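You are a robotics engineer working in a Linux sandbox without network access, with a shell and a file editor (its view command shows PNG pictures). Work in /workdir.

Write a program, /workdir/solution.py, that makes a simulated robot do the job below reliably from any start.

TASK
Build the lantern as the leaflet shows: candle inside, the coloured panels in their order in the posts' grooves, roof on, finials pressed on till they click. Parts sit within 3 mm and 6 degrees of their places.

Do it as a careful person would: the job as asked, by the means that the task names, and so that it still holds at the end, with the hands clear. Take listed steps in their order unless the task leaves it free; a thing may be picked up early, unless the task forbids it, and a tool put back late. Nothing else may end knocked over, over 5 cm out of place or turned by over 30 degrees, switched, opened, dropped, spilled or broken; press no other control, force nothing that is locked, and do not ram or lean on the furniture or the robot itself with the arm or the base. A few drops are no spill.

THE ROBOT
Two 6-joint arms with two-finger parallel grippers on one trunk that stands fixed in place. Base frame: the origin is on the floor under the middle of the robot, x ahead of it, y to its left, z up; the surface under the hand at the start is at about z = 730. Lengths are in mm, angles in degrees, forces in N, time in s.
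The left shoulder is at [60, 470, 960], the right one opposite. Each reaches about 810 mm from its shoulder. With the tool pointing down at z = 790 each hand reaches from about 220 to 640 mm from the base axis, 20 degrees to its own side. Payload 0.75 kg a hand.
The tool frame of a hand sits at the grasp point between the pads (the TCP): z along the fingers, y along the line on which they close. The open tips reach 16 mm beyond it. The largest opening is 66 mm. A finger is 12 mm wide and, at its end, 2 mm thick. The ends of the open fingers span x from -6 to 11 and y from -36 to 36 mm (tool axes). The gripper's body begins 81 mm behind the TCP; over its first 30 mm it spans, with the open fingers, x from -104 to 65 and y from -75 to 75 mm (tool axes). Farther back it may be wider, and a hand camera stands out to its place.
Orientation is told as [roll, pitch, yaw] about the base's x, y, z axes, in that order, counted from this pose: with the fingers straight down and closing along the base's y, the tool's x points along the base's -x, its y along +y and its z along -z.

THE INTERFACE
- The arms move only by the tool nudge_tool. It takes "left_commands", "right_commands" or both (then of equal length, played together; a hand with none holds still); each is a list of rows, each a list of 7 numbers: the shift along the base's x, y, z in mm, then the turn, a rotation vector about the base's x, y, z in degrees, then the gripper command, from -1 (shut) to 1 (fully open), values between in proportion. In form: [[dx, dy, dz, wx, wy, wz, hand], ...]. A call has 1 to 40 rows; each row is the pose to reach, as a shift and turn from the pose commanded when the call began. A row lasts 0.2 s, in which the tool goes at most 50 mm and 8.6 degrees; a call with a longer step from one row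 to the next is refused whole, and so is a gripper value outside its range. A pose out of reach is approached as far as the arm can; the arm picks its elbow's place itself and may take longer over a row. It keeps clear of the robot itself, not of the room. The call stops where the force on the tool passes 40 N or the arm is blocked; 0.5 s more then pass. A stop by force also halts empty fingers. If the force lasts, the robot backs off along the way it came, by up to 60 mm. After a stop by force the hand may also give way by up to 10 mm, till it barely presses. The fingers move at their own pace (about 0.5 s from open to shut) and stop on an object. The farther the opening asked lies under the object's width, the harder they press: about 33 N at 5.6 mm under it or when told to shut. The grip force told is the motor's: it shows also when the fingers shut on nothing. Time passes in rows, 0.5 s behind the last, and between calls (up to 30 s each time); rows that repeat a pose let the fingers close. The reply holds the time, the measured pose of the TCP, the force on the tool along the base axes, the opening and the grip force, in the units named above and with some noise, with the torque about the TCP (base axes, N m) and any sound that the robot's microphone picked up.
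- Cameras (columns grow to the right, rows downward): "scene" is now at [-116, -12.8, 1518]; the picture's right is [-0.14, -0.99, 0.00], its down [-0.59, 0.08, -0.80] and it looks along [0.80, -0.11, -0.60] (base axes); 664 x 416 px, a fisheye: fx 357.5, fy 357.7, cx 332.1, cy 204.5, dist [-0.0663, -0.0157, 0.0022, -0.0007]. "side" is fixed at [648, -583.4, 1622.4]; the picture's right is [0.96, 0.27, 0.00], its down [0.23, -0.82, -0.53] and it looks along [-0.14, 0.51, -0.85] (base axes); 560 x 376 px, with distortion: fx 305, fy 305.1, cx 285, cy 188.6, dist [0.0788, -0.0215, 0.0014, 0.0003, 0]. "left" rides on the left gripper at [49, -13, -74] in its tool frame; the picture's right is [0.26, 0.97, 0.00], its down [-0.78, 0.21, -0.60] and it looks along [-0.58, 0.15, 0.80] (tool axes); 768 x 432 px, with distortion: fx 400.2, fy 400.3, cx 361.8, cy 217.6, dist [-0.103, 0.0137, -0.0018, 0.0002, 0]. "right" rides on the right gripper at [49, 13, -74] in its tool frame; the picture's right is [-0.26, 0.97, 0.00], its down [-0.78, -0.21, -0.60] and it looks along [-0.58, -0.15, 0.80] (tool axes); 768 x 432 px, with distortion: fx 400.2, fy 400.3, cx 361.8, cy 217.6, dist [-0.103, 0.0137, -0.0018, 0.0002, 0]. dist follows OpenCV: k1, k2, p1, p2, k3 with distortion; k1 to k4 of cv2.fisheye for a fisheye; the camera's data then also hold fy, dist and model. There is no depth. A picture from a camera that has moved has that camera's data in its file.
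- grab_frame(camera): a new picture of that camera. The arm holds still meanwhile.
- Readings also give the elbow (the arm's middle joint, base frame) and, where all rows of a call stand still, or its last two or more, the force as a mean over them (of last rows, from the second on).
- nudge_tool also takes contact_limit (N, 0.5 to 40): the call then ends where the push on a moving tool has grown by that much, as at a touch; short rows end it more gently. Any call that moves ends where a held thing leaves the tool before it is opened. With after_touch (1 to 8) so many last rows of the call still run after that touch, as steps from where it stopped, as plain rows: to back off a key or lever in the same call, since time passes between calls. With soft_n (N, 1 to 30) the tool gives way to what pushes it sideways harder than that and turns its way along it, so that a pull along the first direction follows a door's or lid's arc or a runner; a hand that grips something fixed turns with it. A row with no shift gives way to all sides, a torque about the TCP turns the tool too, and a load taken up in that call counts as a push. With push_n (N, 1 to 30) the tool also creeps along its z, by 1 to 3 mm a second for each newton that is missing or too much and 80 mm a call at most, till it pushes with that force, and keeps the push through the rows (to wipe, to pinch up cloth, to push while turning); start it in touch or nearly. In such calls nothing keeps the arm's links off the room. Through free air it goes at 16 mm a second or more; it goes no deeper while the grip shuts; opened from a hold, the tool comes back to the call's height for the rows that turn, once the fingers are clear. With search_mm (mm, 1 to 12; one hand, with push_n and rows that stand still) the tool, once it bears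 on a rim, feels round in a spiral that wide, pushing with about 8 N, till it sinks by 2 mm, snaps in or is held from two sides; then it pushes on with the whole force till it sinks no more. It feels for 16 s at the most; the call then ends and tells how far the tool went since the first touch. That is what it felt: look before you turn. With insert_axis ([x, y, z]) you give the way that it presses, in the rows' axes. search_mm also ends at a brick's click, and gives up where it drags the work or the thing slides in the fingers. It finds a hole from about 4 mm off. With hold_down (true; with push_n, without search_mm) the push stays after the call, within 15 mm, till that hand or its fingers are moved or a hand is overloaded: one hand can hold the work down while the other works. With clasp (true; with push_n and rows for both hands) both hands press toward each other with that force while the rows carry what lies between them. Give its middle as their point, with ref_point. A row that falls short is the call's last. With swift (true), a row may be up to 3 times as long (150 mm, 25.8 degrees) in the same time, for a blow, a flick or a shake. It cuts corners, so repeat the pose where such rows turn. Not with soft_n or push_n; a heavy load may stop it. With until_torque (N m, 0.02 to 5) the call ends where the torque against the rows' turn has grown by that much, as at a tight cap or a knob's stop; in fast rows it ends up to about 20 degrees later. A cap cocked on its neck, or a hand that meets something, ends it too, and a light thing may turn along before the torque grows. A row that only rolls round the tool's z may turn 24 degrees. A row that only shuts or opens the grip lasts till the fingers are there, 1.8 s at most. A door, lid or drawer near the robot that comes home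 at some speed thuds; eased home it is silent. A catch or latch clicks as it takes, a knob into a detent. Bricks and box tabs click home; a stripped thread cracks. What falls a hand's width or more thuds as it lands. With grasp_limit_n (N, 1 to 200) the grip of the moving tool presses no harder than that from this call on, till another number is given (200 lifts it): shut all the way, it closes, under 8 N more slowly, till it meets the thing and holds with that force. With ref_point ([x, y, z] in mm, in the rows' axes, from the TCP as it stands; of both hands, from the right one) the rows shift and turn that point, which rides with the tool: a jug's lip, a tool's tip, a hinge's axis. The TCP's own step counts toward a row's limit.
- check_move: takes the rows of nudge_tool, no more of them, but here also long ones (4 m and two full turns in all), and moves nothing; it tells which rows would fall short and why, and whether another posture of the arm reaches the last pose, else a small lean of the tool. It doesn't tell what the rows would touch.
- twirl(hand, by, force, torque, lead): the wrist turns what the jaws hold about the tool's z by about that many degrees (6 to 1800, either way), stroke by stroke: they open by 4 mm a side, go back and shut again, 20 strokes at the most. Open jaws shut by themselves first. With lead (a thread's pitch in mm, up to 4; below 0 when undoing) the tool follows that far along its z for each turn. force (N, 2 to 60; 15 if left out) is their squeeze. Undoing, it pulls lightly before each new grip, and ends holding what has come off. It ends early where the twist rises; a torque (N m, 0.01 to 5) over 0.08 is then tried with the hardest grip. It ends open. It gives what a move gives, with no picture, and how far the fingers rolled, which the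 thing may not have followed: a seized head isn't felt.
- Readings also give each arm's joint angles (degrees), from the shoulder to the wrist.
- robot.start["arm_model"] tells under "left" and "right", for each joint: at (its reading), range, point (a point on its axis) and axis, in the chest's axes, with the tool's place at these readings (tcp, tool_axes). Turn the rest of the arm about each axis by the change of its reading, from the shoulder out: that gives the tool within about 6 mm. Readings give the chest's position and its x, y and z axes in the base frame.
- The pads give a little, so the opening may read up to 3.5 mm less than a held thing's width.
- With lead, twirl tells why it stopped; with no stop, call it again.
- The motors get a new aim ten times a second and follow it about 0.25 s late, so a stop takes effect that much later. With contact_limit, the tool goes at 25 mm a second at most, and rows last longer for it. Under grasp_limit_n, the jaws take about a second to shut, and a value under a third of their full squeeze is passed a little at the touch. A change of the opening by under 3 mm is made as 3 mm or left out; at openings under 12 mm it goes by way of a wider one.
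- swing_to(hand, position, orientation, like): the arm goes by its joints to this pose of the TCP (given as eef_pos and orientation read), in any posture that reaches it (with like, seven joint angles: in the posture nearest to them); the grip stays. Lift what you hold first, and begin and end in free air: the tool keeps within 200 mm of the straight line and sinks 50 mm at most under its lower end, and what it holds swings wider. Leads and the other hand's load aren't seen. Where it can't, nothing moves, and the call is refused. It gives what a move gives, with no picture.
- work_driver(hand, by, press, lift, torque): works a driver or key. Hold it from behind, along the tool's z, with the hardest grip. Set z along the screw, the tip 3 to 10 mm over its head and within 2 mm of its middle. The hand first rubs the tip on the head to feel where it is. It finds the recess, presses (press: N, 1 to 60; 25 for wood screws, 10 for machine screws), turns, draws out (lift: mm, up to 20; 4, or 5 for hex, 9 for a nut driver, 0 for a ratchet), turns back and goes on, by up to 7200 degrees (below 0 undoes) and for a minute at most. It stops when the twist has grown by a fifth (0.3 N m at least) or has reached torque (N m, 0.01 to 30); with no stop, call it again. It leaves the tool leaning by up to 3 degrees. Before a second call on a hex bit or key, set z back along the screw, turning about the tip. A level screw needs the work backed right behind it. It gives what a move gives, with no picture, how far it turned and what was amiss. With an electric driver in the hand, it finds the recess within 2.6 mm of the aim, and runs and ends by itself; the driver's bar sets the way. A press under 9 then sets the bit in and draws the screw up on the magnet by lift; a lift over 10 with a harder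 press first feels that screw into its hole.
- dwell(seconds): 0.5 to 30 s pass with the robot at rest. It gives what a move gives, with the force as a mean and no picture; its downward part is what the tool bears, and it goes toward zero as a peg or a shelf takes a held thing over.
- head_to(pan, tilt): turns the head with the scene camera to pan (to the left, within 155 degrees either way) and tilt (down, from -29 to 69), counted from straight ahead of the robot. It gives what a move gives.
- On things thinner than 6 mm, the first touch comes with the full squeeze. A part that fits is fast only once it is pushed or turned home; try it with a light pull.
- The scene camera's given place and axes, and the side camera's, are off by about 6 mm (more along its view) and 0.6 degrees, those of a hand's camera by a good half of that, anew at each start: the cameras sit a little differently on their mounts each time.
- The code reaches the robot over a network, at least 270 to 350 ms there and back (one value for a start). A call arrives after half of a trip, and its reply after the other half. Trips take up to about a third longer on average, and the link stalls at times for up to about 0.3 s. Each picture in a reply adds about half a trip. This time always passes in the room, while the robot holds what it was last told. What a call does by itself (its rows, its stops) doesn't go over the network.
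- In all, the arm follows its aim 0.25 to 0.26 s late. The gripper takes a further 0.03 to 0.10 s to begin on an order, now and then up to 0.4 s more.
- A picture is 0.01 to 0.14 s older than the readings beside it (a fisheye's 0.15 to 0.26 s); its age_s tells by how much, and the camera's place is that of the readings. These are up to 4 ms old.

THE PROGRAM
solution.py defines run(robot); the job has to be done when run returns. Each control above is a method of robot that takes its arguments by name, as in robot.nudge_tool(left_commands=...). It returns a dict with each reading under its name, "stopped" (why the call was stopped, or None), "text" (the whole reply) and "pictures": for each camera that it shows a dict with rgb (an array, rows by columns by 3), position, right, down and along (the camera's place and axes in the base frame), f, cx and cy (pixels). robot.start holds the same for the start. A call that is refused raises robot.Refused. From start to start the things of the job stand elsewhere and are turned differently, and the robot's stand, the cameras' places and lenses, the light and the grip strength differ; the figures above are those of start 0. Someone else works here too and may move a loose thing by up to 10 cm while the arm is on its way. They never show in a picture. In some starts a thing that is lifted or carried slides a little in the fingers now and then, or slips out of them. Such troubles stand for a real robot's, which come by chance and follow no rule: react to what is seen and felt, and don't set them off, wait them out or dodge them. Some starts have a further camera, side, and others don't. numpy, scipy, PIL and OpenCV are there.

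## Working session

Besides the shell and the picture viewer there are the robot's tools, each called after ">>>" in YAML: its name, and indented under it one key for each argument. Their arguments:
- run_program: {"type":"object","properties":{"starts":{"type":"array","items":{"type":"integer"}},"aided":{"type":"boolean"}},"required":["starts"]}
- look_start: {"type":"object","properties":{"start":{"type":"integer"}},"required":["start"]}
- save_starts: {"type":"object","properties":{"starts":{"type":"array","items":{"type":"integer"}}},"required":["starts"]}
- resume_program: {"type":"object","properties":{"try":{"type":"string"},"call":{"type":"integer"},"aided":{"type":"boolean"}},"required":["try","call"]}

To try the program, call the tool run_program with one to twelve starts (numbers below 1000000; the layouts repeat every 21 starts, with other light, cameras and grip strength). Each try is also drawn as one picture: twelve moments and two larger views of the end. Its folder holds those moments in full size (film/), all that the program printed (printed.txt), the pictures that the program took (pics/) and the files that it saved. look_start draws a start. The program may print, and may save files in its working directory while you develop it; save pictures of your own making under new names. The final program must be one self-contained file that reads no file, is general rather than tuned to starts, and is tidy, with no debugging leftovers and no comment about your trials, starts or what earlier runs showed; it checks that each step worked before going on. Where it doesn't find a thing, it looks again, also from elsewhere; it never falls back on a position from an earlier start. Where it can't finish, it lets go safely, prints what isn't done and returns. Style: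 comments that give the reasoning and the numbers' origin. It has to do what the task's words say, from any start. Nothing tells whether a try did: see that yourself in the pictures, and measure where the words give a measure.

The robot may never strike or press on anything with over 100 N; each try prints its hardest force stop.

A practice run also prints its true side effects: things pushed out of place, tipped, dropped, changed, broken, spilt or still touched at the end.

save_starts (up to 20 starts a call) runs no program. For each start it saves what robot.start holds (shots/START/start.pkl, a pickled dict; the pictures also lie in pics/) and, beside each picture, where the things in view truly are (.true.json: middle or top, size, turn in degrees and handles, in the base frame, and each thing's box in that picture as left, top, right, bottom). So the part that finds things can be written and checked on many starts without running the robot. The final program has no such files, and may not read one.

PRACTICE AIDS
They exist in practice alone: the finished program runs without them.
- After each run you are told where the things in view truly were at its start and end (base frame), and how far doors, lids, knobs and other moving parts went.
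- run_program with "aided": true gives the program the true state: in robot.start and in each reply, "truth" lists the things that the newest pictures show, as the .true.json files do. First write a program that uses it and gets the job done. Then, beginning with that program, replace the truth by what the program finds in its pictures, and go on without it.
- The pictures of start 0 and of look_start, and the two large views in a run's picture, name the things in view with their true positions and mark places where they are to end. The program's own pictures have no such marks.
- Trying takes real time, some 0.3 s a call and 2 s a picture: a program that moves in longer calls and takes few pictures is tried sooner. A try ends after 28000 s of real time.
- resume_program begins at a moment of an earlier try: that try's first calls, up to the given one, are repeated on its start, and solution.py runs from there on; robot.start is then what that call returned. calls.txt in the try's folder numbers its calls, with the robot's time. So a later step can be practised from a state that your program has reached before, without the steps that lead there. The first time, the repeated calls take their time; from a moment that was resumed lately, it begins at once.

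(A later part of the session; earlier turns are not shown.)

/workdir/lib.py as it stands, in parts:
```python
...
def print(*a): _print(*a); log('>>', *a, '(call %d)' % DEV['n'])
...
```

>>> run_program:
  starts: [245,246,247,248,249,250,251,252,253,254,255,256]

```text
start 245: the program ran to its end; ended at 1663 s after 931 calls; force stops 0; side effects: none; picture: runs/057_start245/film.png
truly, at the start (base frame, mm): lantern base middle [590.0, -114.0, 741.0], turned -95.0 degrees; candle holder middle [500.0, 353.0, 745.0], turned 95.0 degrees; battery candle middle [390.0, 197.0, 748.0], turned 107.0 degrees; grooved post middle [593.0, 253.0, 812.0], turned -90.0 degrees; red panel middle [558.0, -277.0, 792.0], turned -90.0 degrees; grooved post middle [593.0, 193.0, 812.0], turned 0.0 degrees; yellow panel middle [470.0, -277.0, 792.0], turned -90.0 degrees; grooved post middle [593.0, 133.0, 812.0], turned 0.0 degrees; green panel middle [602.0, -277.0, 792.0], turned -90.0 degrees; grooved post middle [593.0, 73.0, 812.0], turned -90.0 degrees; blue panel middle [514.0, -277.0, 792.0], turned -90.0 degrees; domed roof middle [538.0, -417.0, 766.0], turned -90.0 degrees; brass finial middle [473.0, 123.0, 751.0], turned -90.0 degrees; brass finial middle [473.0, 68.0, 751.0], turned -90.0 degrees; brass finial middle [525.0, 123.0, 751.0], turned -90.0 degrees; brass finial middle [525.0, 68.0, 751.0], turned -90.0 degrees
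truly, at the end (base frame, mm): lantern base middle [321.0, -14.0, 741.0], turned -91.0 degrees; candle holder middle [321.0, -14.0, 753.0], turned 48.0 degrees; battery candle middle [321.0, -14.0, 779.0], turned 91.0 degrees; grooved post middle [273.0, 38.0, 813.0], turned -91.0 degrees; red panel middle [271.0, -13.0, 808.0], turned -91.0 degrees; grooved post middle [370.0, -65.0, 813.0], turned 89.0 degrees; yellow panel middle [320.0, -64.0, 808.0], turned 178.0 degrees; grooved post middle [270.0, -63.0, 812.0], turned -2.0 degrees; green panel middle [372.0, -15.0, 808.0], turned -92.0 degrees; grooved post middle [373.0, 35.0, 812.0], turned 179.0 degrees; blue panel middle [323.0, 37.0, 808.0], turned 178.0 degrees; domed roof middle [321.0, -14.0, 897.0], turned -2.0 degrees; brass finial middle [273.0, 37.0, 891.0], turned -107.0 degrees; brass finial middle [270.0, -63.0, 891.0], turned -136.0 degrees; brass finial middle [369.0, -65.0, 891.0], turned -107.0 degrees; panel tray middle [533.0, -358.0, 743.0], turned -89.0 degrees
The lantern is built.

start 246: the program ran to its end; ended at 1722 s after 973 calls; force stops 0; side effects: none; picture: runs/057_start246/film.png
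truly, at the start (base frame, mm): lantern base middle [543.0, -103.0, 741.0], turned -92.0 degrees; candle holder middle [418.0, 250.0, 747.0], turned 118.0 degrees; battery candle middle [331.0, 326.0, 748.0], turned 98.0 degrees; grooved post middle [593.0, 253.0, 812.0], turned -90.0 degrees; red panel middle [533.0, -277.0, 792.0], turned -90.0 degrees; grooved post middle [593.0, 193.0, 812.0], turned 0.0 degrees; yellow panel middle [445.0, -277.0, 792.0], turned -90.0 degrees; grooved post middle [593.0, 133.0, 812.0], turned 0.0 degrees; green panel middle [577.0, -276.0, 792.0], turned -90.0 degrees; grooved post middle [593.0, 73.0, 812.0], turned -90.0 degrees; blue panel middle [489.0, -277.0, 792.0], turned -90.0 degrees; domed roof middle [514.0, -417.0, 766.0], turned -90.0 degrees; brass finial middle [473.0, 123.0, 751.0], turned -90.0 degrees; brass finial middle [473.0, 68.0, 751.0], turned -90.0 degrees; brass finial middle [525.0, 123.0, 751.0], turned -90.0 degrees; brass finial middle [525.0, 68.0, 751.0], turned -90.0 degrees
truly, at the end (base frame, mm): lantern base middle [310.0, -3.0, 741.0], turned -91.0 degrees; candle holder middle [310.0, -3.0, 753.0], turned 87.0 degrees; battery candle middle [310.0, -3.0, 779.0], turned 66.0 degrees; grooved post middle [261.0, 48.0, 812.0], turned -90.0 degrees; red panel middle [260.0, -3.0, 808.0], turned -91.0 degrees; grooved post middle [359.0, -54.0, 812.0], turned 88.0 degrees; yellow panel middle [309.0, -54.0, 808.0], turned 179.0 degrees; grooved post middle [259.0, -52.0, 812.0], turned -1.0 degrees; green panel middle [361.0, -4.0, 808.0], turned -91.0 degrees; grooved post middle [361.0, 46.0, 812.0], turned 179.0 degrees; blue panel middle [311.0, 46.0, 808.0], turned 179.0 degrees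; domed roof middle [311.0, -3.0, 897.0], turned -2.0 degrees; brass finial middle [261.0, 48.0, 891.0], turned -117.0 degrees; brass finial middle [361.0, 46.0, 891.0], turned -92.0 degrees; brass finial middle [259.0, -53.0, 891.0], turned -137.0 degrees; brass finial middle [359.0, -54.0, 891.0], turned -91.0 degrees
Trouble: the finial is not where it was
The lantern is built.

start 247: the program ran to its end; ended at 1783 s after 1001 calls; force stops 0; side effects: none; picture: runs/057_start247/film.png
truly, at the start (base frame, mm): lantern base middle [575.0, -99.0, 741.0], turned -90.0 degrees; candle holder middle [488.0, 348.0, 745.0], turned 48.0 degrees; battery candle middle [324.0, 228.0, 748.0], turned -151.0 degrees; grooved post middle [593.0, 253.0, 812.0], turned -90.0 degrees; red panel middle [549.0, -282.0, 792.0], turned -87.0 degrees; grooved post middle [593.0, 193.0, 812.0], turned 0.0 degrees; yellow panel middle [461.0, -286.0, 792.0], turned -87.0 degrees; grooved post middle [593.0, 133.0, 812.0], turned 0.0 degrees; green panel middle [593.0, -280.0, 792.0], turned -87.0 degrees; grooved post middle [593.0, 73.0, 812.0], turned -90.0 degrees; blue panel middle [505.0, -284.0, 792.0], turned -87.0 degrees; domed roof middle [536.0, -423.0, 766.0], turned -87.0 degrees; brass finial middle [473.0, 123.0, 751.0], turned -90.0 degrees; brass finial middle [473.0, 68.0, 751.0], turned -90.0 degrees; brass finial middle [525.0, 123.0, 751.0], turned -90.0 degrees; brass finial middle [525.0, 68.0, 751.0], turned -90.0 degrees
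truly, at the end (base frame, mm): lantern base middle [319.0, -11.0, 741.0], turned -91.0 degrees; candle holder middle [319.0, -11.0, 753.0], turned 12.0 degrees; battery candle middle [320.0, -12.0, 779.0], turned -167.0 degrees; grooved post middle [270.0, 40.0, 813.0], turned -91.0 degrees; red panel middle [268.0, -10.0, 808.0], turned -91.0 degrees; grooved post middle [368.0, -62.0, 812.0], turned 88.0 degrees; yellow panel middle [318.0, -61.0, 808.0], turned 179.0 degrees; grooved post middle [268.0, -60.0, 812.0], turned -1.0 degrees; green panel middle [370.0, -12.0, 808.0], turned -91.0 degrees; grooved post middle [370.0, 38.0, 812.0], turned 179.0 degrees; blue panel middle [321.0, 39.0, 808.0], turned 178.0 degrees; domed roof middle [319.0, -11.0, 897.0], turned -1.0 degrees; brass finial middle [370.0, 38.0, 891.0], turned -107.0 degrees; brass finial middle [270.0, 40.0, 891.0], turned -122.0 degrees; brass finial middle [268.0, -60.0, 891.0], turned -137.0 degrees; brass finial middle [368.0, -62.0, 891.0], turned -106.0 degrees
Trouble: the post is not where it was
The lantern is built.

start 248: the program ran to its end; ended at 1658 s after 940 calls; force stops 0; side effects: none; picture: runs/057_start248/film.png
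truly, at the start (base frame, mm): lantern base middle [551.0, -95.0, 741.0], turned -86.0 degrees; candle holder middle [321.0, 261.0, 745.0], turned 13.0 degrees; battery candle middle [494.0, 253.0, 754.0], turned -29.0 degrees; grooved post middle [593.0, 253.0, 812.0], turned -90.0 degrees; red panel middle [558.0, -277.0, 792.0], turned -90.0 degrees; grooved post middle [593.0, 193.0, 812.0], turned 0.0 degrees; yellow panel middle [470.0, -277.0, 792.0], turned -90.0 degrees; grooved post middle [593.0, 133.0, 812.0], turned 0.0 degrees; green panel middle [602.0, -277.0, 792.0], turned -90.0 degrees; grooved post middle [593.0, 73.0, 812.0], turned -90.0 degrees; blue panel middle [514.0, -277.0, 792.0], turned -90.0 degrees; domed roof middle [538.0, -417.0, 766.0], turned -90.0 degrees; brass finial middle [473.0, 123.0, 751.0], turned -90.0 degrees; brass finial middle [473.0, 68.0, 751.0], turned -90.0 degrees; brass finial middle [525.0, 123.0, 751.0], turned -90.0 degrees; brass finial middle [525.0, 68.0, 751.0], turned -90.0 degrees
truly, at the end (base frame, mm): lantern base middle [320.0, -12.0, 741.0], turned -91.0 degrees; candle holder middle [319.0, -12.0, 753.0], turned -4.0 degrees; battery candle middle [319.0, -12.0, 779.0], turned -136.0 degrees; grooved post middle [271.0, 39.0, 812.0], turned -92.0 degrees; red panel middle [269.0, -10.0, 808.0], turned -91.0 degrees; grooved post middle [369.0, -63.0, 812.0], turned 88.0 degrees; yellow panel middle [320.0, -62.0, 808.0], turned 179.0 degrees; grooved post middle [269.0, -61.0, 812.0], turned -1.0 degrees; green panel middle [371.0, -13.0, 808.0], turned -91.0 degrees; grooved post middle [371.0, 37.0, 812.0], turned 179.0 degrees; blue panel middle [321.0, 39.0, 808.0], turned -1.0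 degrees; domed roof middle [319.0, -12.0, 897.0], turned -1.0 degrees; brass finial middle [271.0, 39.0, 891.0], turned -137.0 degrees; brass finial middle [371.0, 37.0, 891.0], turned -123.0 degrees; brass finial middle [269.0, -61.0, 891.0], turned -137.0 degrees; brass finial middle [369.0, -63.0, 891.0], turned -107.0 degrees
Trouble: the base is not where it was
The lantern is built.

start 249: the program ran to its end; ended at 1646 s after 953 calls; force stops 0; side effects: none; picture: runs/057_start249/film.png
truly, at the start (base frame, mm): lantern base middle [562.0, -91.0, 741.0], turned -76.0 degrees; candle holder middle [373.0, 249.0, 745.0], turned 141.0 degrees; battery candle middle [467.0, 252.0, 754.0], turned -58.0 degrees; grooved post middle [593.0, 253.0, 812.0], turned -90.0 degrees; red panel middle [538.0, -275.0, 792.0], turned -89.0 degrees; grooved post middle [593.0, 193.0, 812.0], turned 0.0 degrees; yellow panel middle [450.0, -277.0, 792.0], turned -89.0 degrees; grooved post middle [593.0, 133.0, 812.0], turned 0.0 degrees; green panel middle [582.0, -275.0, 792.0], turned -89.0 degrees; grooved post middle [593.0, 73.0, 812.0], turned -90.0 degrees; blue panel middle [494.0, -276.0, 792.0], turned -89.0 degrees; domed roof middle [521.0, -415.0, 766.0], turned -89.0 degrees; brass finial middle [473.0, 123.0, 751.0], turned -90.0 degrees; brass finial middle [473.0, 68.0, 751.0], turned -90.0 degrees; brass finial middle [525.0, 123.0, 751.0], turned -90.0 degrees; brass finial middle [525.0, 68.0, 751.0], turned -90.0 degrees
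truly, at the end (base frame, mm): lantern base middle [320.0, -13.0, 741.0], turned -91.0 degrees; candle holder middle [320.0, -13.0, 753.0], turned 110.0 degrees; battery candle middle [321.0, -14.0, 779.0], turned -88.0 degrees; grooved post middle [271.0, 38.0, 812.0], turned -92.0 degrees; red panel middle [270.0, -13.0, 808.0], turned -92.0 degrees; grooved post middle [369.0, -65.0, 813.0], turned 89.0 degrees; yellow panel middle [318.0, -64.0, 808.0], turned 179.0 degrees; grooved post middle [269.0, -62.0, 812.0], turned -1.0 degrees; green panel middle [371.0, -14.0, 808.0], turned -92.0 degrees; grooved post middle [372.0, 35.0, 812.0], turned 179.0 degrees; blue panel middle [321.0, 37.0, 808.0], turned -1.0 degrees; domed roof middle [320.0, -14.0, 897.0], turned -1.0 degrees; brass finial middle [372.0, 35.0, 891.0], turned -134.0 degrees; brass finial middle [271.0, 38.0, 891.0], turned -119.0 degrees; brass finial middle [269.0, -62.0, 891.0], turned -136.0 degrees; brass finial middle [369.0, -65.0, 891.0], turned -105.0 degrees
Trouble: the candle is not where it was
The lantern is built.

start 250: the program ran to its end; ended at 1679 s after 946 calls; force stops 0; side effects: none; picture: runs/057_start250/film.png
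truly, at the start (base frame, mm): lantern base middle [552.0, -110.0, 741.0], turned -84.0 degrees; candle holder middle [343.0, 254.0, 745.0], turned 58.0 degrees; battery candle middle [498.0, 193.0, 754.0], turned -90.0 degrees; grooved post middle [593.0, 253.0, 812.0], turned -90.0 degrees; red panel middle [556.0, -281.0, 792.0], turned -91.0 degrees; grooved post middle [593.0, 193.0, 812.0], turned 0.0 degrees; yellow panel middle [468.0, -281.0, 792.0], turned -91.0 degrees; grooved post middle [593.0, 133.0, 812.0], turned 0.0 degrees; green panel middle [600.0, -282.0, 792.0], turned -91.0 degrees; grooved post middle [593.0, 73.0, 812.0], turned -90.0 degrees; blue panel middle [512.0, -281.0, 792.0], turned -91.0 degrees; domed roof middle [535.0, -421.0, 766.0], turned -91.0 degrees; brass finial middle [473.0, 123.0, 751.0], turned -90.0 degrees; brass finial middle [473.0, 68.0, 751.0], turned -90.0 degrees; brass finial middle [525.0, 123.0, 751.0], turned -90.0 degrees; brass finial middle [525.0, 68.0, 751.0], turned -90.0 degrees
truly, at the end (base frame, mm): lantern base middle [320.0, -7.0, 741.0], turned -90.0 degrees; candle holder middle [320.0, -7.0, 753.0], turned 42.0 degrees; battery candle middle [321.0, -8.0, 779.0], turned -30.0 degrees; grooved post middle [271.0, 43.0, 812.0], turned -90.0 degrees; red panel middle [270.0, -7.0, 808.0], turned -90.0 degrees; grooved post middle [371.0, -57.0, 812.0], turned 90.0 degrees; yellow panel middle [320.0, -56.0, 808.0], turned 180.0 degrees; grooved post middle [270.0, -57.0, 812.0], turned 0.0 degrees; green panel middle [371.0, -7.0, 808.0], turned -90.0 degrees; grooved post middle [371.0, 43.0, 812.0], turned -180.0 degrees; blue panel middle [320.0, 44.0, 808.0], turned 0.0 degrees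; domed roof middle [320.0, -7.0, 897.0], turned 0.0 degrees; brass finial middle [271.0, 43.0, 891.0], turned -106.0 degrees; brass finial middle [371.0, 43.0, 891.0], turned -121.0 degrees; brass finial middle [270.0, -57.0, 891.0], turned -106.0 degrees; brass finial middle [371.0, -57.0, 891.0], turned -106.0 degrees
The lantern is built.

start 251: the program ran to its end; ended at 1641 s after 930 calls; force stops 0; side effects: none; picture: runs/057_start251/film.png
truly, at the start (base frame, mm): lantern base middle [591.0, -98.0, 741.0], turned -177.0 degrees; candle holder middle [304.0, 189.0, 745.0], turned 35.0 degrees; battery candle middle [498.0, 193.0, 754.0], turned -90.0 degrees; grooved post middle [593.0, 253.0, 812.0], turned -90.0 degrees; red panel middle [552.0, -279.0, 792.0], turned -92.0 degrees; grooved post middle [593.0, 193.0, 812.0], turned 0.0 degrees; yellow panel middle [464.0, -276.0, 792.0], turned -92.0 degrees; grooved post middle [593.0, 133.0, 812.0], turned 0.0 degrees; green panel middle [596.0, -281.0, 792.0], turned -92.0 degrees; grooved post middle [593.0, 73.0, 812.0], turned -90.0 degrees; blue panel middle [508.0, -278.0, 792.0], turned -92.0 degrees; domed roof middle [526.0, -418.0, 766.0], turned -92.0 degrees; brass finial middle [473.0, 123.0, 751.0], turned -90.0 degrees; brass finial middle [473.0, 68.0, 751.0], turned -90.0 degrees; brass finial middle [525.0, 123.0, 751.0], turned -90.0 degrees; brass finial middle [525.0, 68.0, 751.0], turned -90.0 degrees
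truly, at the end (base frame, mm): lantern base middle [315.0, -4.0, 741.0], turned -180.0 degrees; candle holder middle [315.0, -5.0, 753.0], turned 20.0 degrees; battery candle middle [315.0, -5.0, 779.0], turned -29.0 degrees; grooved post middle [264.0, 45.0, 812.0], turned -91.0 degrees; red panel middle [264.0, -4.0, 808.0], turned -90.0 degrees; grooved post middle [365.0, -54.0, 812.0], turned 90.0 degrees; yellow panel middle [315.0, -55.0, 808.0], turned -180.0 degrees; grooved post middle [265.0, -54.0, 812.0], turned 0.0 degrees; green panel middle [365.0, -3.0, 808.0], turned -90.0 degrees; grooved post middle [364.0, 46.0, 812.0], turned 179.0 degrees; blue panel middle [314.0, 47.0, 808.0], turned -179.0 degrees; domed roof middle [315.0, -4.0, 897.0], turned 0.0 degrees; brass finial middle [264.0, 45.0, 891.0], turned -104.0 degrees; brass finial middle [364.0, 46.0, 891.0], turned -120.0 degrees; brass finial middle [265.0, -54.0, 891.0], turned -134.0 degrees; brass finial middle [365.0, -54.0, 891.0], turned -105.0 degrees
The lantern is built.

start 252: the program ran to its end; ended at 1667 s after 903 calls; force stops 0; side effects: none; picture: runs/057_start252/film.png
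truly, at the start (base frame, mm): lantern base middle [564.0, -75.0, 741.0], turned -90.0 degrees; candle holder middle [498.0, 263.0, 751.0], turned -90.0 degrees; battery candle middle [498.0, 193.0, 754.0], turned -90.0 degrees; grooved post middle [593.0, 253.0, 812.0], turned -90.0 degrees; red panel middle [558.0, -277.0, 792.0], turned -90.0 degrees; grooved post middle [593.0, 193.0, 812.0], turned 0.0 degrees; yellow panel middle [470.0, -277.0, 792.0], turned -90.0 degrees; grooved post middle [593.0, 133.0, 812.0], turned 0.0 degrees; green panel middle [602.0, -277.0, 792.0], turned -90.0 degrees; grooved post middle [593.0, 73.0, 812.0], turned -90.0 degrees; blue panel middle [514.0, -277.0, 792.0], turned -90.0 degrees; domed roof middle [538.0, -417.0, 766.0], turned -90.0 degrees; brass finial middle [473.0, 123.0, 751.0], turned -90.0 degrees; brass finial middle [473.0, 68.0, 751.0], turned -90.0 degrees; brass finial middle [525.0, 123.0, 751.0], turned -90.0 degrees; brass finial middle [525.0, 68.0, 751.0], turned -90.0 degrees
truly, at the end (base frame, mm): lantern base middle [311.0, -7.0, 741.0], turned -89.0 degrees; candle holder middle [311.0, -7.0, 753.0], turned 165.0 degrees; battery candle middle [310.0, -6.0, 779.0], turned -15.0 degrees; grooved post middle [260.0, 43.0, 812.0], turned -89.0 degrees; red panel middle [261.0, -7.0, 808.0], turned -89.0 degrees; grooved post middle [362.0, -57.0, 813.0], turned 91.0 degrees; yellow panel middle [311.0, -57.0, 808.0], turned -180.0 degrees; grooved post middle [261.0, -57.0, 812.0], turned 1.0 degrees; green panel middle [362.0, -6.0, 808.0], turned -90.0 degrees; grooved post middle [361.0, 44.0, 812.0], turned -179.0 degrees; blue panel middle [311.0, 44.0, 808.0], turned -179.0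 degrees; domed roof middle [312.0, -7.0, 897.0], turned 1.0 degrees; brass finial middle [361.0, 44.0, 891.0], turned -105.0 degrees; brass finial middle [260.0, 43.0, 891.0], turned -120.0 degrees; brass finial middle [261.0, -57.0, 891.0], turned -140.0 degrees; brass finial middle [362.0, -57.0, 891.0], turned -109.0 degrees
The lantern is built.

start 253: the program ran to its end; ended at 1662 s after 916 calls; force stops 0; side effects: none; picture: runs/057_start253/film.png
truly, at the start (base frame, mm): lantern base middle [536.0, -161.0, 741.0], turned -89.0 degrees; candle holder middle [480.0, 155.0, 751.0], turned 150.0 degrees; battery candle middle [351.0, 246.0, 748.0], turned -48.0 degrees; grooved post middle [593.0, 203.0, 812.0], turned -90.0 degrees; red panel middle [553.0, -332.0, 792.0], turned -87.0 degrees; grooved post middle [593.0, 143.0, 812.0], turned 0.0 degrees; yellow panel middle [465.0, -336.0, 792.0], turned -87.0 degrees; grooved post middle [593.0, 83.0, 812.0], turned 0.0 degrees; green panel middle [597.0, -330.0, 792.0], turned -87.0 degrees; grooved post middle [593.0, 23.0, 812.0], turned -90.0 degrees; blue panel middle [509.0, -334.0, 792.0], turned -87.0 degrees; domed roof middle [540.0, -473.0, 766.0], turned -87.0 degrees; brass finial middle [473.0, 73.0, 751.0], turned -90.0 degrees; brass finial middle [473.0, 18.0, 751.0], turned -90.0 degrees; brass finial middle [525.0, 73.0, 751.0], turned -90.0 degrees; brass finial middle [525.0, 18.0, 751.0], turned -90.0 degrees
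truly, at the end (base frame, mm): lantern base middle [313.0, -17.0, 741.0], turned -91.0 degrees; candle holder middle [314.0, -17.0, 753.0], turned 106.0 degrees; battery candle middle [315.0, -18.0, 779.0], turned -65.0 degrees; grooved post middle [264.0, 34.0, 812.0], turned -90.0 degrees; red panel middle [264.0, -17.0, 808.0], turned -91.0 degrees; grooved post middle [363.0, -68.0, 812.0], turned 88.0 degrees; yellow panel middle [313.0, -67.0, 808.0], turned 179.0 degrees; grooved post middle [263.0, -66.0, 812.0], turned -1.0 degrees; green panel middle [364.0, -18.0, 808.0], turned -91.0 degrees; grooved post middle [364.0, 33.0, 812.0], turned 179.0 degrees; blue panel middle [314.0, 34.0, 808.0], turned 0.0 degrees; domed roof middle [313.0, -18.0, 897.0], turned -1.0 degrees; brass finial middle [264.0, 34.0, 891.0], turned -153.0 degrees; brass finial middle [263.0, -66.0, 891.0], turned -135.0 degrees; brass finial middle [363.0, -68.0, 891.0], turned -107.0 degrees; panel tray middle [542.0, -412.0, 743.0], turned -88.0 degrees
Trouble: the holder is not where it was
The lantern is built.

start 254: the program ran to its end; ended at 1685 s after 1000 calls; force stops 0; side effects: none; picture: runs/057_start254/film.png
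truly, at the start (base frame, mm): lantern base middle [549.0, -95.0, 741.0], turned -87.0 degrees; candle holder middle [320.0, 220.0, 745.0], turned 122.0 degrees; battery candle middle [394.0, 192.0, 748.0], turned 10.0 degrees; grooved post middle [593.0, 253.0, 812.0], turned -90.0 degrees; red panel middle [554.0, -280.0, 792.0], turned -93.0 degrees; grooved post middle [593.0, 193.0, 812.0], turned 0.0 degrees; yellow panel middle [466.0, -274.0, 792.0], turned -93.0 degrees; grooved post middle [593.0, 133.0, 812.0], turned 0.0 degrees; green panel middle [598.0, -282.0, 792.0], turned -93.0 degrees; grooved post middle [593.0, 73.0, 812.0], turned -90.0 degrees; blue panel middle [510.0, -277.0, 792.0], turned -93.0 degrees; domed roof middle [526.0, -418.0, 766.0], turned -93.0 degrees; brass finial middle [473.0, 123.0, 751.0], turned -90.0 degrees; brass finial middle [473.0, 68.0, 751.0], turned -90.0 degrees; brass finial middle [525.0, 123.0, 751.0], turned -90.0 degrees; brass finial middle [525.0, 68.0, 751.0], turned -90.0 degrees
truly, at the end (base frame, mm): lantern base middle [322.0, -8.0, 741.0], turned -91.0 degrees; candle holder middle [322.0, -7.0, 753.0], turned 106.0 degrees; battery candle middle [322.0, -7.0, 779.0], turned -21.0 degrees; grooved post middle [273.0, 44.0, 812.0], turned -91.0 degrees; red panel middle [272.0, -6.0, 808.0], turned -92.0 degrees; grooved post middle [371.0, -59.0, 813.0], turned 88.0 degrees; yellow panel middle [321.0, -58.0, 808.0], turned 179.0 degrees; grooved post middle [271.0, -56.0, 812.0], turned -2.0 degrees; green panel middle [373.0, -8.0, 808.0], turned -91.0 degrees; grooved post middle [373.0, 42.0, 812.0], turned 179.0 degrees; blue panel middle [324.0, 42.0, 808.0], turned 179.0 degrees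; domed roof middle [321.0, -7.0, 897.0], turned -1.0 degrees; brass finial middle [273.0, 44.0, 891.0], turned -137.0 degrees; brass finial middle [373.0, 41.0, 891.0], turned -150.0 degrees; brass finial middle [271.0, -56.0, 891.0], turned -134.0 degrees; brass finial middle [371.0, -58.0, 891.0], turned -94.0 degrees
Trouble: the right arm fell short (stopped in row 7 (right hand): the held thing left the tool; the commanded pose is now the measured one)
Trouble: the roof is not where it was
The lantern is built.

start 255: the program ran to its end; ended at 1665 s after 958 calls; force stops 0; side effects: none; picture: runs/057_start255/film.png
truly, at the start (base frame, mm): lantern base middle [536.0, -111.0, 741.0], turned -93.0 degrees; candle holder middle [469.0, 214.0, 751.0], turned -5.0 degrees; battery candle middle [337.0, 236.0, 748.0], turned 57.0 degrees; grooved post middle [593.0, 253.0, 812.0], turned -90.0 degrees; red panel middle [558.0, -277.0, 792.0], turned -90.0 degrees; grooved post middle [593.0, 193.0, 812.0], turned 0.0 degrees; yellow panel middle [470.0, -277.0, 792.0], turned -90.0 degrees; grooved post middle [593.0, 133.0, 812.0], turned 0.0 degrees; green panel middle [602.0, -277.0, 792.0], turned -90.0 degrees; grooved post middle [593.0, 73.0, 812.0], turned -90.0 degrees; blue panel middle [514.0, -277.0, 792.0], turned -90.0 degrees; domed roof middle [538.0, -417.0, 766.0], turned -90.0 degrees; brass finial middle [473.0, 123.0, 751.0], turned -90.0 degrees; brass finial middle [473.0, 68.0, 751.0], turned -90.0 degrees; brass finial middle [525.0, 123.0, 751.0], turned -90.0 degrees; brass finial middle [525.0, 68.0, 751.0], turned -90.0 degrees
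truly, at the end (base frame, mm): lantern base middle [308.0, 0.0, 741.0], turned -89.0 degrees; candle holder middle [308.0, 0.0, 753.0], turned -18.0 degrees; battery candle middle [308.0, 0.0, 779.0], turned 28.0 degrees; grooved post middle [257.0, 49.0, 813.0], turned -90.0 degrees; red panel middle [258.0, -1.0, 808.0], turned -89.0 degrees; grooved post middle [359.0, -50.0, 813.0], turned 91.0 degrees; yellow panel middle [309.0, -51.0, 808.0], turned -179.0 degrees; grooved post middle [258.0, -51.0, 812.0], turned 1.0 degrees; green panel middle [359.0, 1.0, 808.0], turned -89.0 degrees; grooved post middle [357.0, 51.0, 812.0], turned -179.0 degrees; blue panel middle [307.0, 50.0, 808.0], turned 1.0 degrees; domed roof middle [308.0, 0.0, 897.0], turned 1.0 degrees; brass finial middle [357.0, 51.0, 891.0], turned -104.0 degrees; brass finial middle [257.0, 49.0, 891.0], turned -135.0 degrees; brass finial middle [258.0, -51.0, 891.0], turned -133.0 degrees; brass finial middle [359.0, -50.0, 891.0], turned -103.0 degrees
Trouble: the base is not where it was
The lantern is built.

start 256: the program ran to its end; ended at 1665 s after 940 calls; force stops 0; side effects: none; picture: runs/057_start256/film.png
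truly, at the start (base frame, mm): lantern base middle [528.0, -97.0, 741.0], turned -90.0 degrees; candle holder middle [419.0, 180.0, 747.0], turned 72.0 degrees; battery candle middle [503.0, 262.0, 754.0], turned 146.0 degrees; grooved post middle [593.0, 253.0, 812.0], turned -90.0 degrees; red panel middle [572.0, -282.0, 792.0], turned -94.0 degrees; grooved post middle [593.0, 193.0, 812.0], turned 0.0 degrees; yellow panel middle [484.0, -276.0, 792.0], turned -94.0 degrees; grooved post middle [593.0, 133.0, 812.0], turned 0.0 degrees; green panel middle [616.0, -285.0, 792.0], turned -94.0 degrees; grooved post middle [593.0, 73.0, 812.0], turned -90.0 degrees; blue panel middle [528.0, -279.0, 792.0], turned -94.0 degrees; domed roof middle [543.0, -420.0, 766.0], turned -94.0 degrees; brass finial middle [473.0, 123.0, 751.0], turned -90.0 degrees; brass finial middle [473.0, 68.0, 751.0], turned -90.0 degrees; brass finial middle [525.0, 123.0, 751.0], turned -90.0 degrees; brass finial middle [525.0, 68.0, 751.0], turned -90.0 degrees
truly, at the end (base frame, mm): lantern base middle [313.0, -9.0, 741.0], turned -89.0 degrees; candle holder middle [313.0, -10.0, 753.0], turned 58.0 degrees; battery candle middle [313.0, -9.0, 779.0], turned 42.0 degrees; grooved post middle [263.0, 41.0, 813.0], turned -90.0 degrees; red panel middle [264.0, -9.0, 808.0], turned -89.0 degrees; grooved post middle [364.0, -58.0, 813.0], turned 90.0 degrees; yellow panel middle [314.0, -59.0, 808.0], turned -179.0 degrees; grooved post middle [264.0, -60.0, 812.0], turned 1.0 degrees; green panel middle [364.0, -8.0, 808.0], turned -90.0 degrees; grooved post middle [363.0, 42.0, 812.0], turned -179.0 degrees; blue panel middle [313.0, 42.0, 808.0], turned -180.0 degrees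; domed roof middle [314.0, -9.0, 897.0], turned 1.0 degrees; brass finial middle [363.0, 42.0, 891.0], turned -105.0 degrees; brass finial middle [263.0, 41.0, 891.0], turned -135.0 degrees; brass finial middle [264.0, -60.0, 891.0], turned -134.0 degrees; brass finial middle [364.0, -58.0, 891.0], turned -89.0 degrees
The lantern is built.
```

View /workdir/runs/057_start245/film.png

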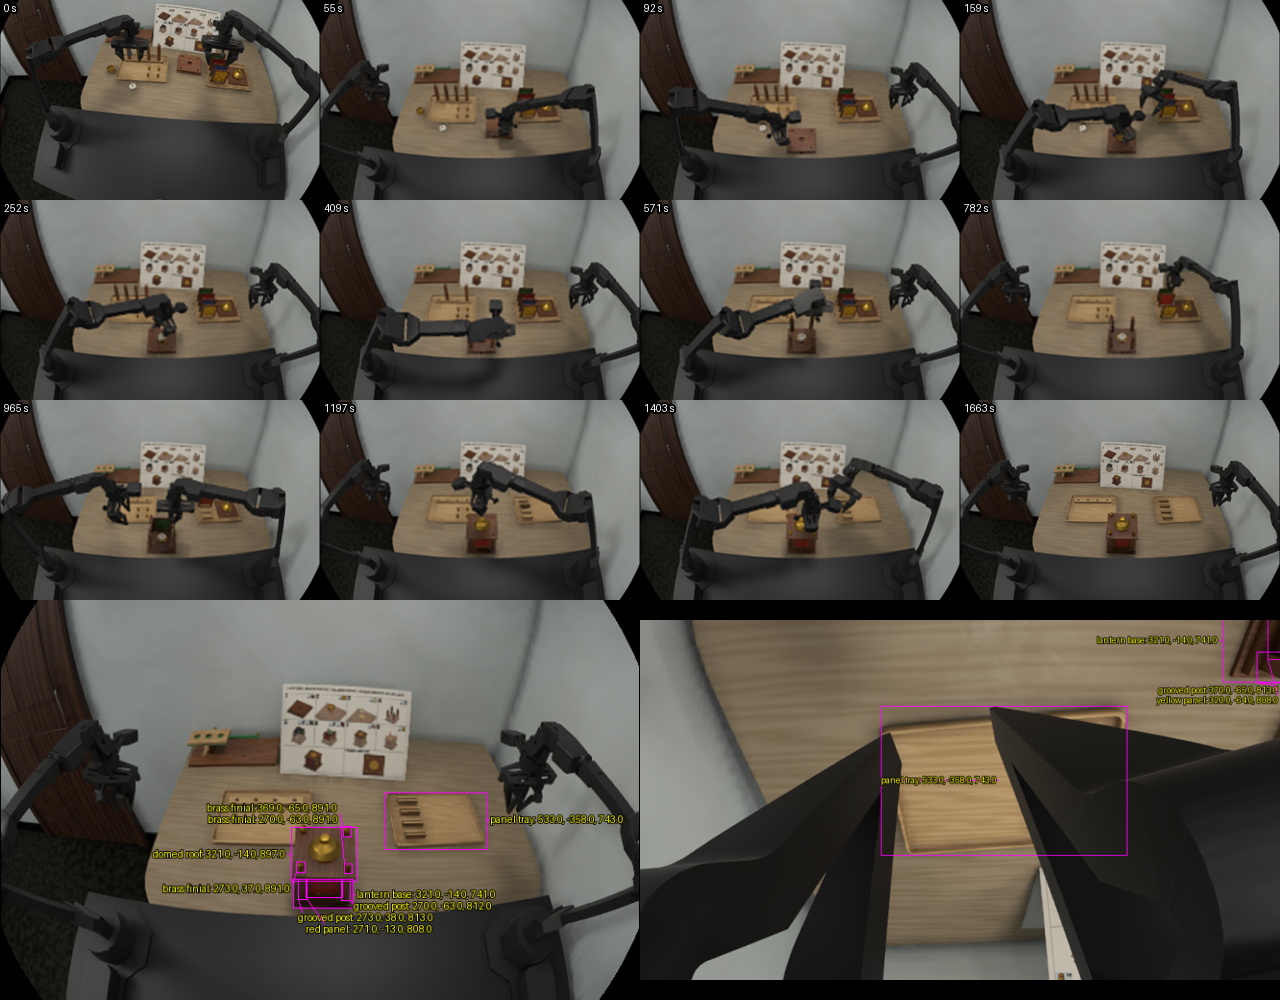

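View /workdir/runs/057_start253/film.png

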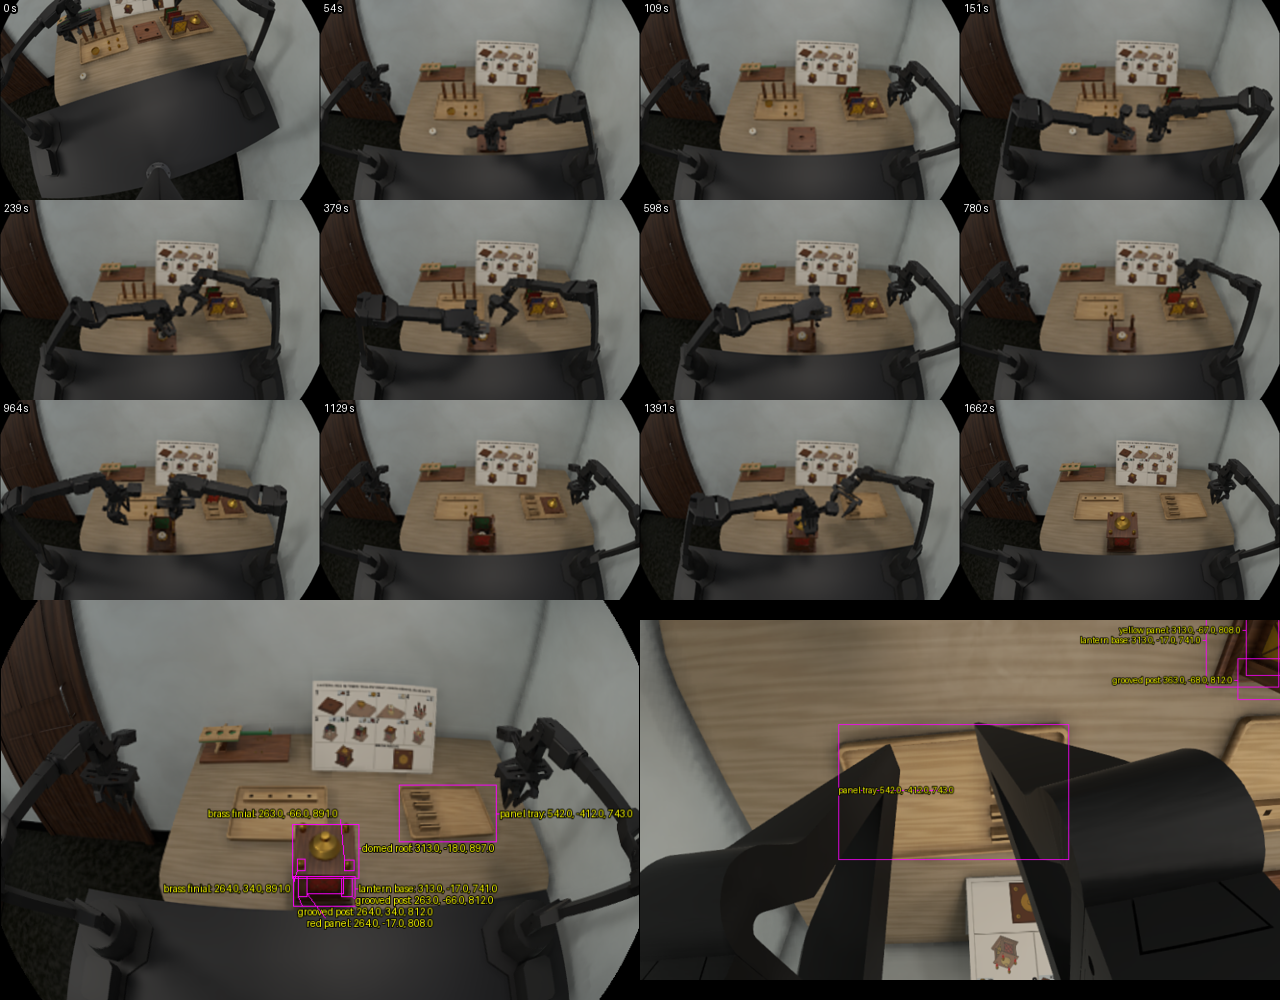

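```bash
cd /workdir && ls runs/057_start254 runs/057_start254/film && cat sp.py && grep -n -i "left the tool" runs/057_start254/calls.txt | head; for s in 245 253; do ls runs/057_start$s/pics | tail -6; tail -12 runs/057_start$s/calls.txt | cut -c1-220; done
```

```text
runs/057_start254:
calls.txt
film
film.png
pics
printed.txt
solution.py

runs/057_start254/film:
00_0s.png
01_54s.png
02_97s.png
03_160s.png
04_250s.png
05_406s.png
06_562s.png
07_768s.png
08_949s.png
09_1185s.png
10_1385s.png
11_1685s.png
"sp.py RUN i j ... [-b box] [-k scale] [-n cols]: the saved pictures of a final-build run, by running number"
import sys,glob,cv2,argparse,numpy as np
from tl import sheet
a=argparse.ArgumentParser(); a.add_argument('run'); a.add_argument('i',nargs='*',type=int); a.add_argument('-b'); a.add_argument('-k',type=float,default=1); a.add_argument('-n',type=int,default=2); a=a.parse_args()
F=sorted(glob.glob(f'/workdir/runs/{a.run}*/pics/*.png'),key=lambda f:int(f.split('/')[-1].split('_')[0]))
C=[l.split() for l in open(glob.glob(f'/workdir/runs/{a.run}*/calls.txt')[0]) if 'grab_frame' in l]
F=[f for f in F if not f.split('/')[-1].startswith('000')]
if not a.i: print(' '.join(f"{i}:{f.split('/')[-1][:-4]}/c{c[0]}" for i,(f,c) in enumerate(zip(F,C))))
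else:
    I=[]
    for i in a.i:
        im=cv2.imread(F[i])[...,::-1]
        if 'scene' not in F[i]: im=im[::-1,::-1]
        if a.b: x0,y0,x1,y1=map(int,a.b.split(',')); im=im[y0:y1,x0:x1]
        im=cv2.resize((255*(im/255.)**.7).astype(np.uint8),None,fx=a.k,fy=a.k,interpolation=cv2.INTER_CUBIC if a.k>=1 else cv2.INTER_AREA)
        cv2.putText(im,f"{i} c{C[i][0]} {F[i].split('_')[-1][:-4]}",(4,14),0,.5,(0,255,255)); I.append(im)
    sheet(I,min(a.n,len(I)),'/workdir/v/a.png')
967_left.json
967_left.png
974_right.json
974_right.png
980_right.json
980_right.png
920 1644.4 s nudge_tool
921 1645.5 s nudge_tool
922 1646.6 s nudge_tool
923 1647.6 s nudge_tool
924 1648.7 s nudge_tool
925 1649.8 s nudge_tool
926 1650.9 s nudge_tool
927 1652.5 s nudge_tool
928 1653.7 s nudge_tool
929 1656.0 s nudge_tool
930 1658.7 s nudge_tool
931 1662.4 s nudge_tool
952_left.json
952_left.png
958_right.json
958_right.png
964_right.json
964_right.png
905 1644.9 s nudge_tool
906 1646.0 s nudge_tool
907 1647.1 s nudge_tool
908 1648.1 s nudge_tool
909 1649.2 s nudge_tool
910 1650.3 s nudge_tool
911 1651.3 s nudge_tool
912 1652.4 s nudge_tool
913 1653.7 s nudge_tool
914 1655.1 s nudge_tool
915 1657.8 s nudge_tool
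916 1661.5 s nudge_tool
```

```bash
cd /workdir && python3 - <<'E'
import cv2,glob,numpy as np
I=[]
for s in (245,253,254):
    f=sorted(glob.glob(f'runs/057_start{s}/film/11_*'))[0]
    im=cv2.imread(f); print(f,im.shape)
    h,w=im.shape[:2]
    c=im[int(h*.5):int(h*.8),int(w*.42):int(w*.6)]
    c=cv2.resize((255*(c/255.)**.7).astype(np.uint8),None,fx=4,fy=4,interpolation=cv2.INTER_CUBIC)
    cv2.putText(c,str(s),(5,20),0,.7,(0,255,255),2)
    I.append(c)
h=min(i.shape[0] for i in I)
cv2.imwrite('v/b.png',np.hstack([i[:h] for i in I]))
E
cat runs/057_start254/printed.txt; python3 sp.py 057_start254; echo; python3 sp.py 057_start245 | tr ' ' '\n' | tail -22 | tr '\n' ' '; echo;  python3 sp.py 057_start253 | tr ' ' '\n' | tail -22 | tr '\n' ' '; grep -n "def press_finial" -A60 solution.py | head -120
```

```text
runs/057_start245/film/11_1663s.png (400, 640, 3)
runs/057_start253/film/11_1662s.png (400, 640, 3)
runs/057_start254/film/11_1685s.png (400, 640, 3)
Trouble: the right arm fell short (stopped in row 7 (right hand): the held thing left the tool; the commanded pose is now the measured one)
Trouble: the roof is not where it was
The lantern is built.
0:007_scene/c6 1:010_right/c8 2:012_right/c10 3:015_right/c12 4:046_right/c37 5:049_right/c39 6:053_left/c42 7:055_left/c44 8:059_left/c47 9:062_left/c49 10:080_right/c64 11:081_left/c65 12:088_right/c71 13:089_left/c72 14:092_right/c74 15:093_left/c75 16:099_right/c81 17:101_left/c82 18:103_right/c84 19:104_left/c85 20:111_right/c91 21:118_left/c96 22:121_left/c99 23:137_right/c113 24:138_left/c114 25:144_right/c119 26:145_left/c120 27:148_right/c122 28:149_left/c123 29:166_right/c139 30:167_left/c140 31:175_right/c147 32:181_left/c152 33:184_left/c154 34:186_left/c156 35:189_left/c158 36:191_left/c160 37:195_left/c163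 38:209_right/c176 39:210_left/c177 40:216_right/c183 41:217_left/c184 42:220_right/c186 43:221_left/c187 44:232_right/c197 45:233_left/c198 46:240_right/c205 47:247_left/c211 48:250_left/c214 49:263_right/c226 50:264_left/c227 51:269_right/c232 52:270_left/c233 53:273_right/c235 54:274_left/c236 55:287_right/c249 56:288_left/c250 57:295_right/c256 58:300_left/c261 59:303_left/c264 60:321_right/c281 61:322_left/c282 62:328_right/c287 63:329_left/c288 64:331_right/c290 65:332_left/c291 66:347_right/c305 67:348_left/c306 68:355_right/c313 69:361_left/c319 70:365_left/c322 71:379_right/c336 72:380_left/c337 73:386_right/c342 74:387_left/c343 75:389_right/c345 76:390_left/c346 77:402_right/c358 78:403_left/c359 79:411_right/c366 80:415_right/c370 81:418_right/c373 82:440_left/c394 83:449_left/c402 84:451_left/c404 85:456_left/c409 86:471_left/c423 87:475_left/c427 88:480_left/c432 89:485_left/c437 90:492_left/c444 91:498_right/c449 92:501_right/c452 93:523_left/c473 94:527_left/c477 95:529_left/c479 96:537_left/c487 97:553_left/c502 98:558_left/c507 99:562_left/c511 100:566_left/c515 101:573_left/c522 102:578_right/c527 103:582_right/c530 104:600_left/c548 105:604_left/c552 106:607_left/c555 107:618_left/c565 108:632_left/c579 109:636_left/c583 110:638_left/c585 111:642_left/c589 112:646_left/c593 113:654_left/c600 114:659_right/c605 115:662_right/c608 116:678_left/c624 117:681_left/c627 118:685_left/c630 119:693_left/c638 120:701_left/c646 121:706_left/c651 122:708_left/c653 123:712_left/c657 124:716_left/c661 125:723_left/c668 126:729_right/c673 127:732_right/c676 128:753_right/c697 129:755_right/c699 130:758_right/c702 131:774_left/c717 132:775_right/c718 133:779_left/c722 134:780_right/c723 135:782_left/c725 136:783_right/c726 137:787_left/c730 138:788_right/c731 139:796_left/c739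 140:801_left/c743 141:804_left/c746 142:821_right/c763 143:822_left/c764 144:826_right/c768 145:827_left/c769 146:829_right/c771 147:830_left/c772 148:837_right/c778 149:838_left/c779 150:844_right/c785 151:849_left/c790 152:873_left/c814 153:876_left/c817 154:887_right/c827 155:888_left/c828 156:892_right/c832 157:893_left/c833 158:895_right/c835 159:896_left/c836 160:901_right/c841 161:902_left/c842 162:907_right/c847 163:912_right/c852 164:936_left/c875 165:939_left/c878 166:952_right/c891 167:953_left/c892 168:961_right/c900 169:962_left/c901 170:964_right/c903 171:965_left/c904 172:973_right/c911 173:974_left/c912 174:980_right/c918 175:985_left/c923 176:988_left/c926 177:1005_right/c943 178:1006_left/c944 179:1011_right/c949 180:1012_left/c950 181:1014_right/c952 182:1015_left/c953 183:1025_right/c962 184:1026_left/c963 185:1032_right/c969 186:1037_right/c974

165:887_right/c826 166:888_left/c827 167:892_right/c831 168:893_left/c832 169:895_right/c834 170:896_left/c835 171:901_right/c840 172:902_left/c841 173:908_right/c847 174:913_left/c852 175:935_left/c873 176:938_left/c876 177:949_right/c887 178:950_left/c888 179:953_right/c891 180:954_left/c892 181:956_right/c894 182:957_left/c895 183:966_right/c904 184:967_left/c905 185:974_right/c912 186:980_right/c917 
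169:880_right/c819 170:881_left/c820 171:884_right/c823 172:885_left/c824 173:887_right/c826 174:888_left/c827 175:892_right/c831 176:893_left/c832 177:900_right/c839 178:905_left/c844 179:924_left/c862 180:927_left/c865 181:940_right/c878 182:941_left/c879 183:944_right/c882 184:945_left/c883 185:947_right/c885 186:948_left/c886 187:951_right/c889 188:952_left/c890 189:958_right/c896 190:964_right/c901 
```

View /workdir/v/b.png

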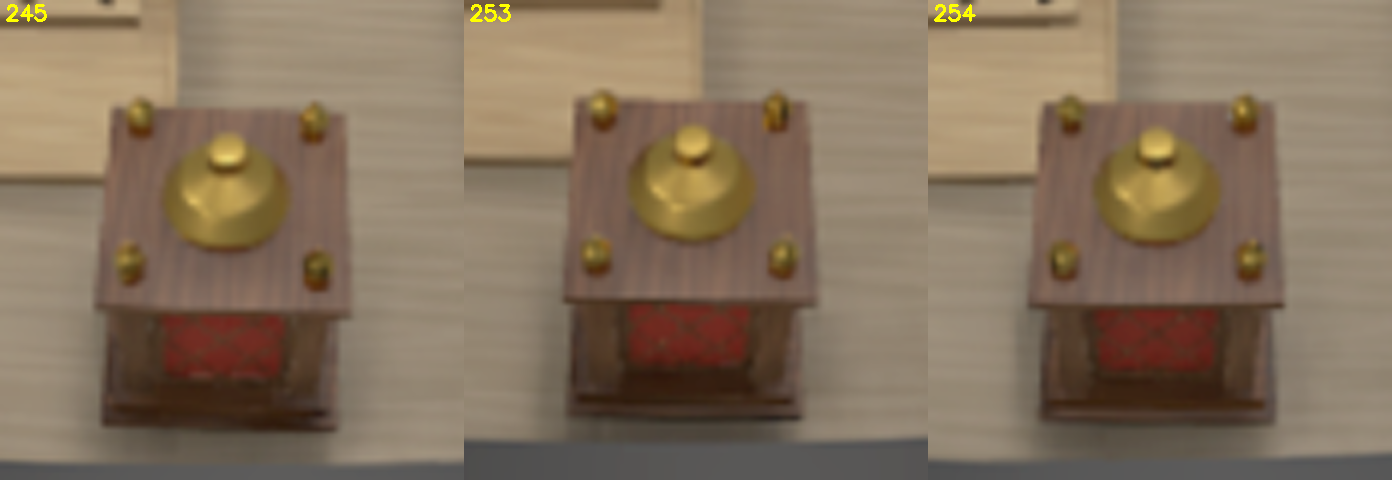

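```bash
cd /workdir && grep -n -i "click" solution.py | head -30; sed -n '/^def run/,$p' solution.py; sed -n '1,1000p' runs/057_start254/calls.txt | sed -n '666,704p' | tr '\n' ';'; python3 sp.py 057_start254 126 127 128 129 130 132 -k 0.8 -n 2
```

```text
889:        self.clicks = 0   # catches heard to take, less those heard to let go
894:        self.clicks += heard.count("snap") + heard.count("click") - heard.count("pop")
1130:# A finial slides in the grip before it clicks, so it is pressed by both fingertips astride its point.
1271:    """Push a finial down till it is heard to click, or the robot stops at its 40 N."""
1276:    clicks = rig.clicks
1281:        if rig.clicks > clicks or off[2] > 12 or norm(off[:2]) > 5:
1836:        if self.rig.clicks < len(finials):
1860:        return self.at_site + sum(bool(seat.part) for seat in self.seats) + self.rig.clicks
1957:        """Press the latest finial; if no click comes, it was home already and another one has let go."""
1960:            if self.rig.clicks >= len(finials):
1962:        raise Trouble("a finial did not click")
2004:        undone += ["not all finials have clicked"] * (self.rig.clicks < 4)
def run(robot):
    job = Job(robot)
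    job.build()
    job.finish()
666 1116.8 s nudge_tool;667 1119.4 s nudge_tool;668 1119.7 s grab_frame;669 1125.4 s nudge_tool;670 1129.7 s nudge_tool;671 1132.6 s nudge_tool;672 1134.0 s nudge_tool;673 1134.3 s grab_frame;674 1136.2 s nudge_tool;675 1138.2 s nudge_tool;676 1138.5 s grab_frame;677 1140.3 s nudge_tool;678 1141.3 s nudge_tool;679 1142.9 s nudge_tool;680 1144.1 s nudge_tool;681 1145.1 s nudge_tool;682 1146.1 s nudge_tool;683 1147.5 s nudge_tool;684 1148.5 s nudge_tool;685 1149.5 s nudge_tool;686 1150.5 s nudge_tool;687 1152.0 s nudge_tool;688 1154.0 s nudge_tool;689 1155.4 s nudge_tool;690 1156.9 s nudge_tool;691 1159.7 s nudge_tool;692 1160.9 s nudge_tool;693 1162.5 s nudge_tool;694 1165.1 s nudge_tool;695 1167.6 s nudge_tool;696 1169.0 s nudge_tool;697 1169.2 s grab_frame;698 1173.9 s nudge_tool;699 1174.2 s grab_frame;700 1176.1 s nudge_tool;701 1177.9 s nudge_tool;702 1178.2 s grab_frame;703 1179.9 s nudge_tool;704 1181.1 s nudge_tool;
```

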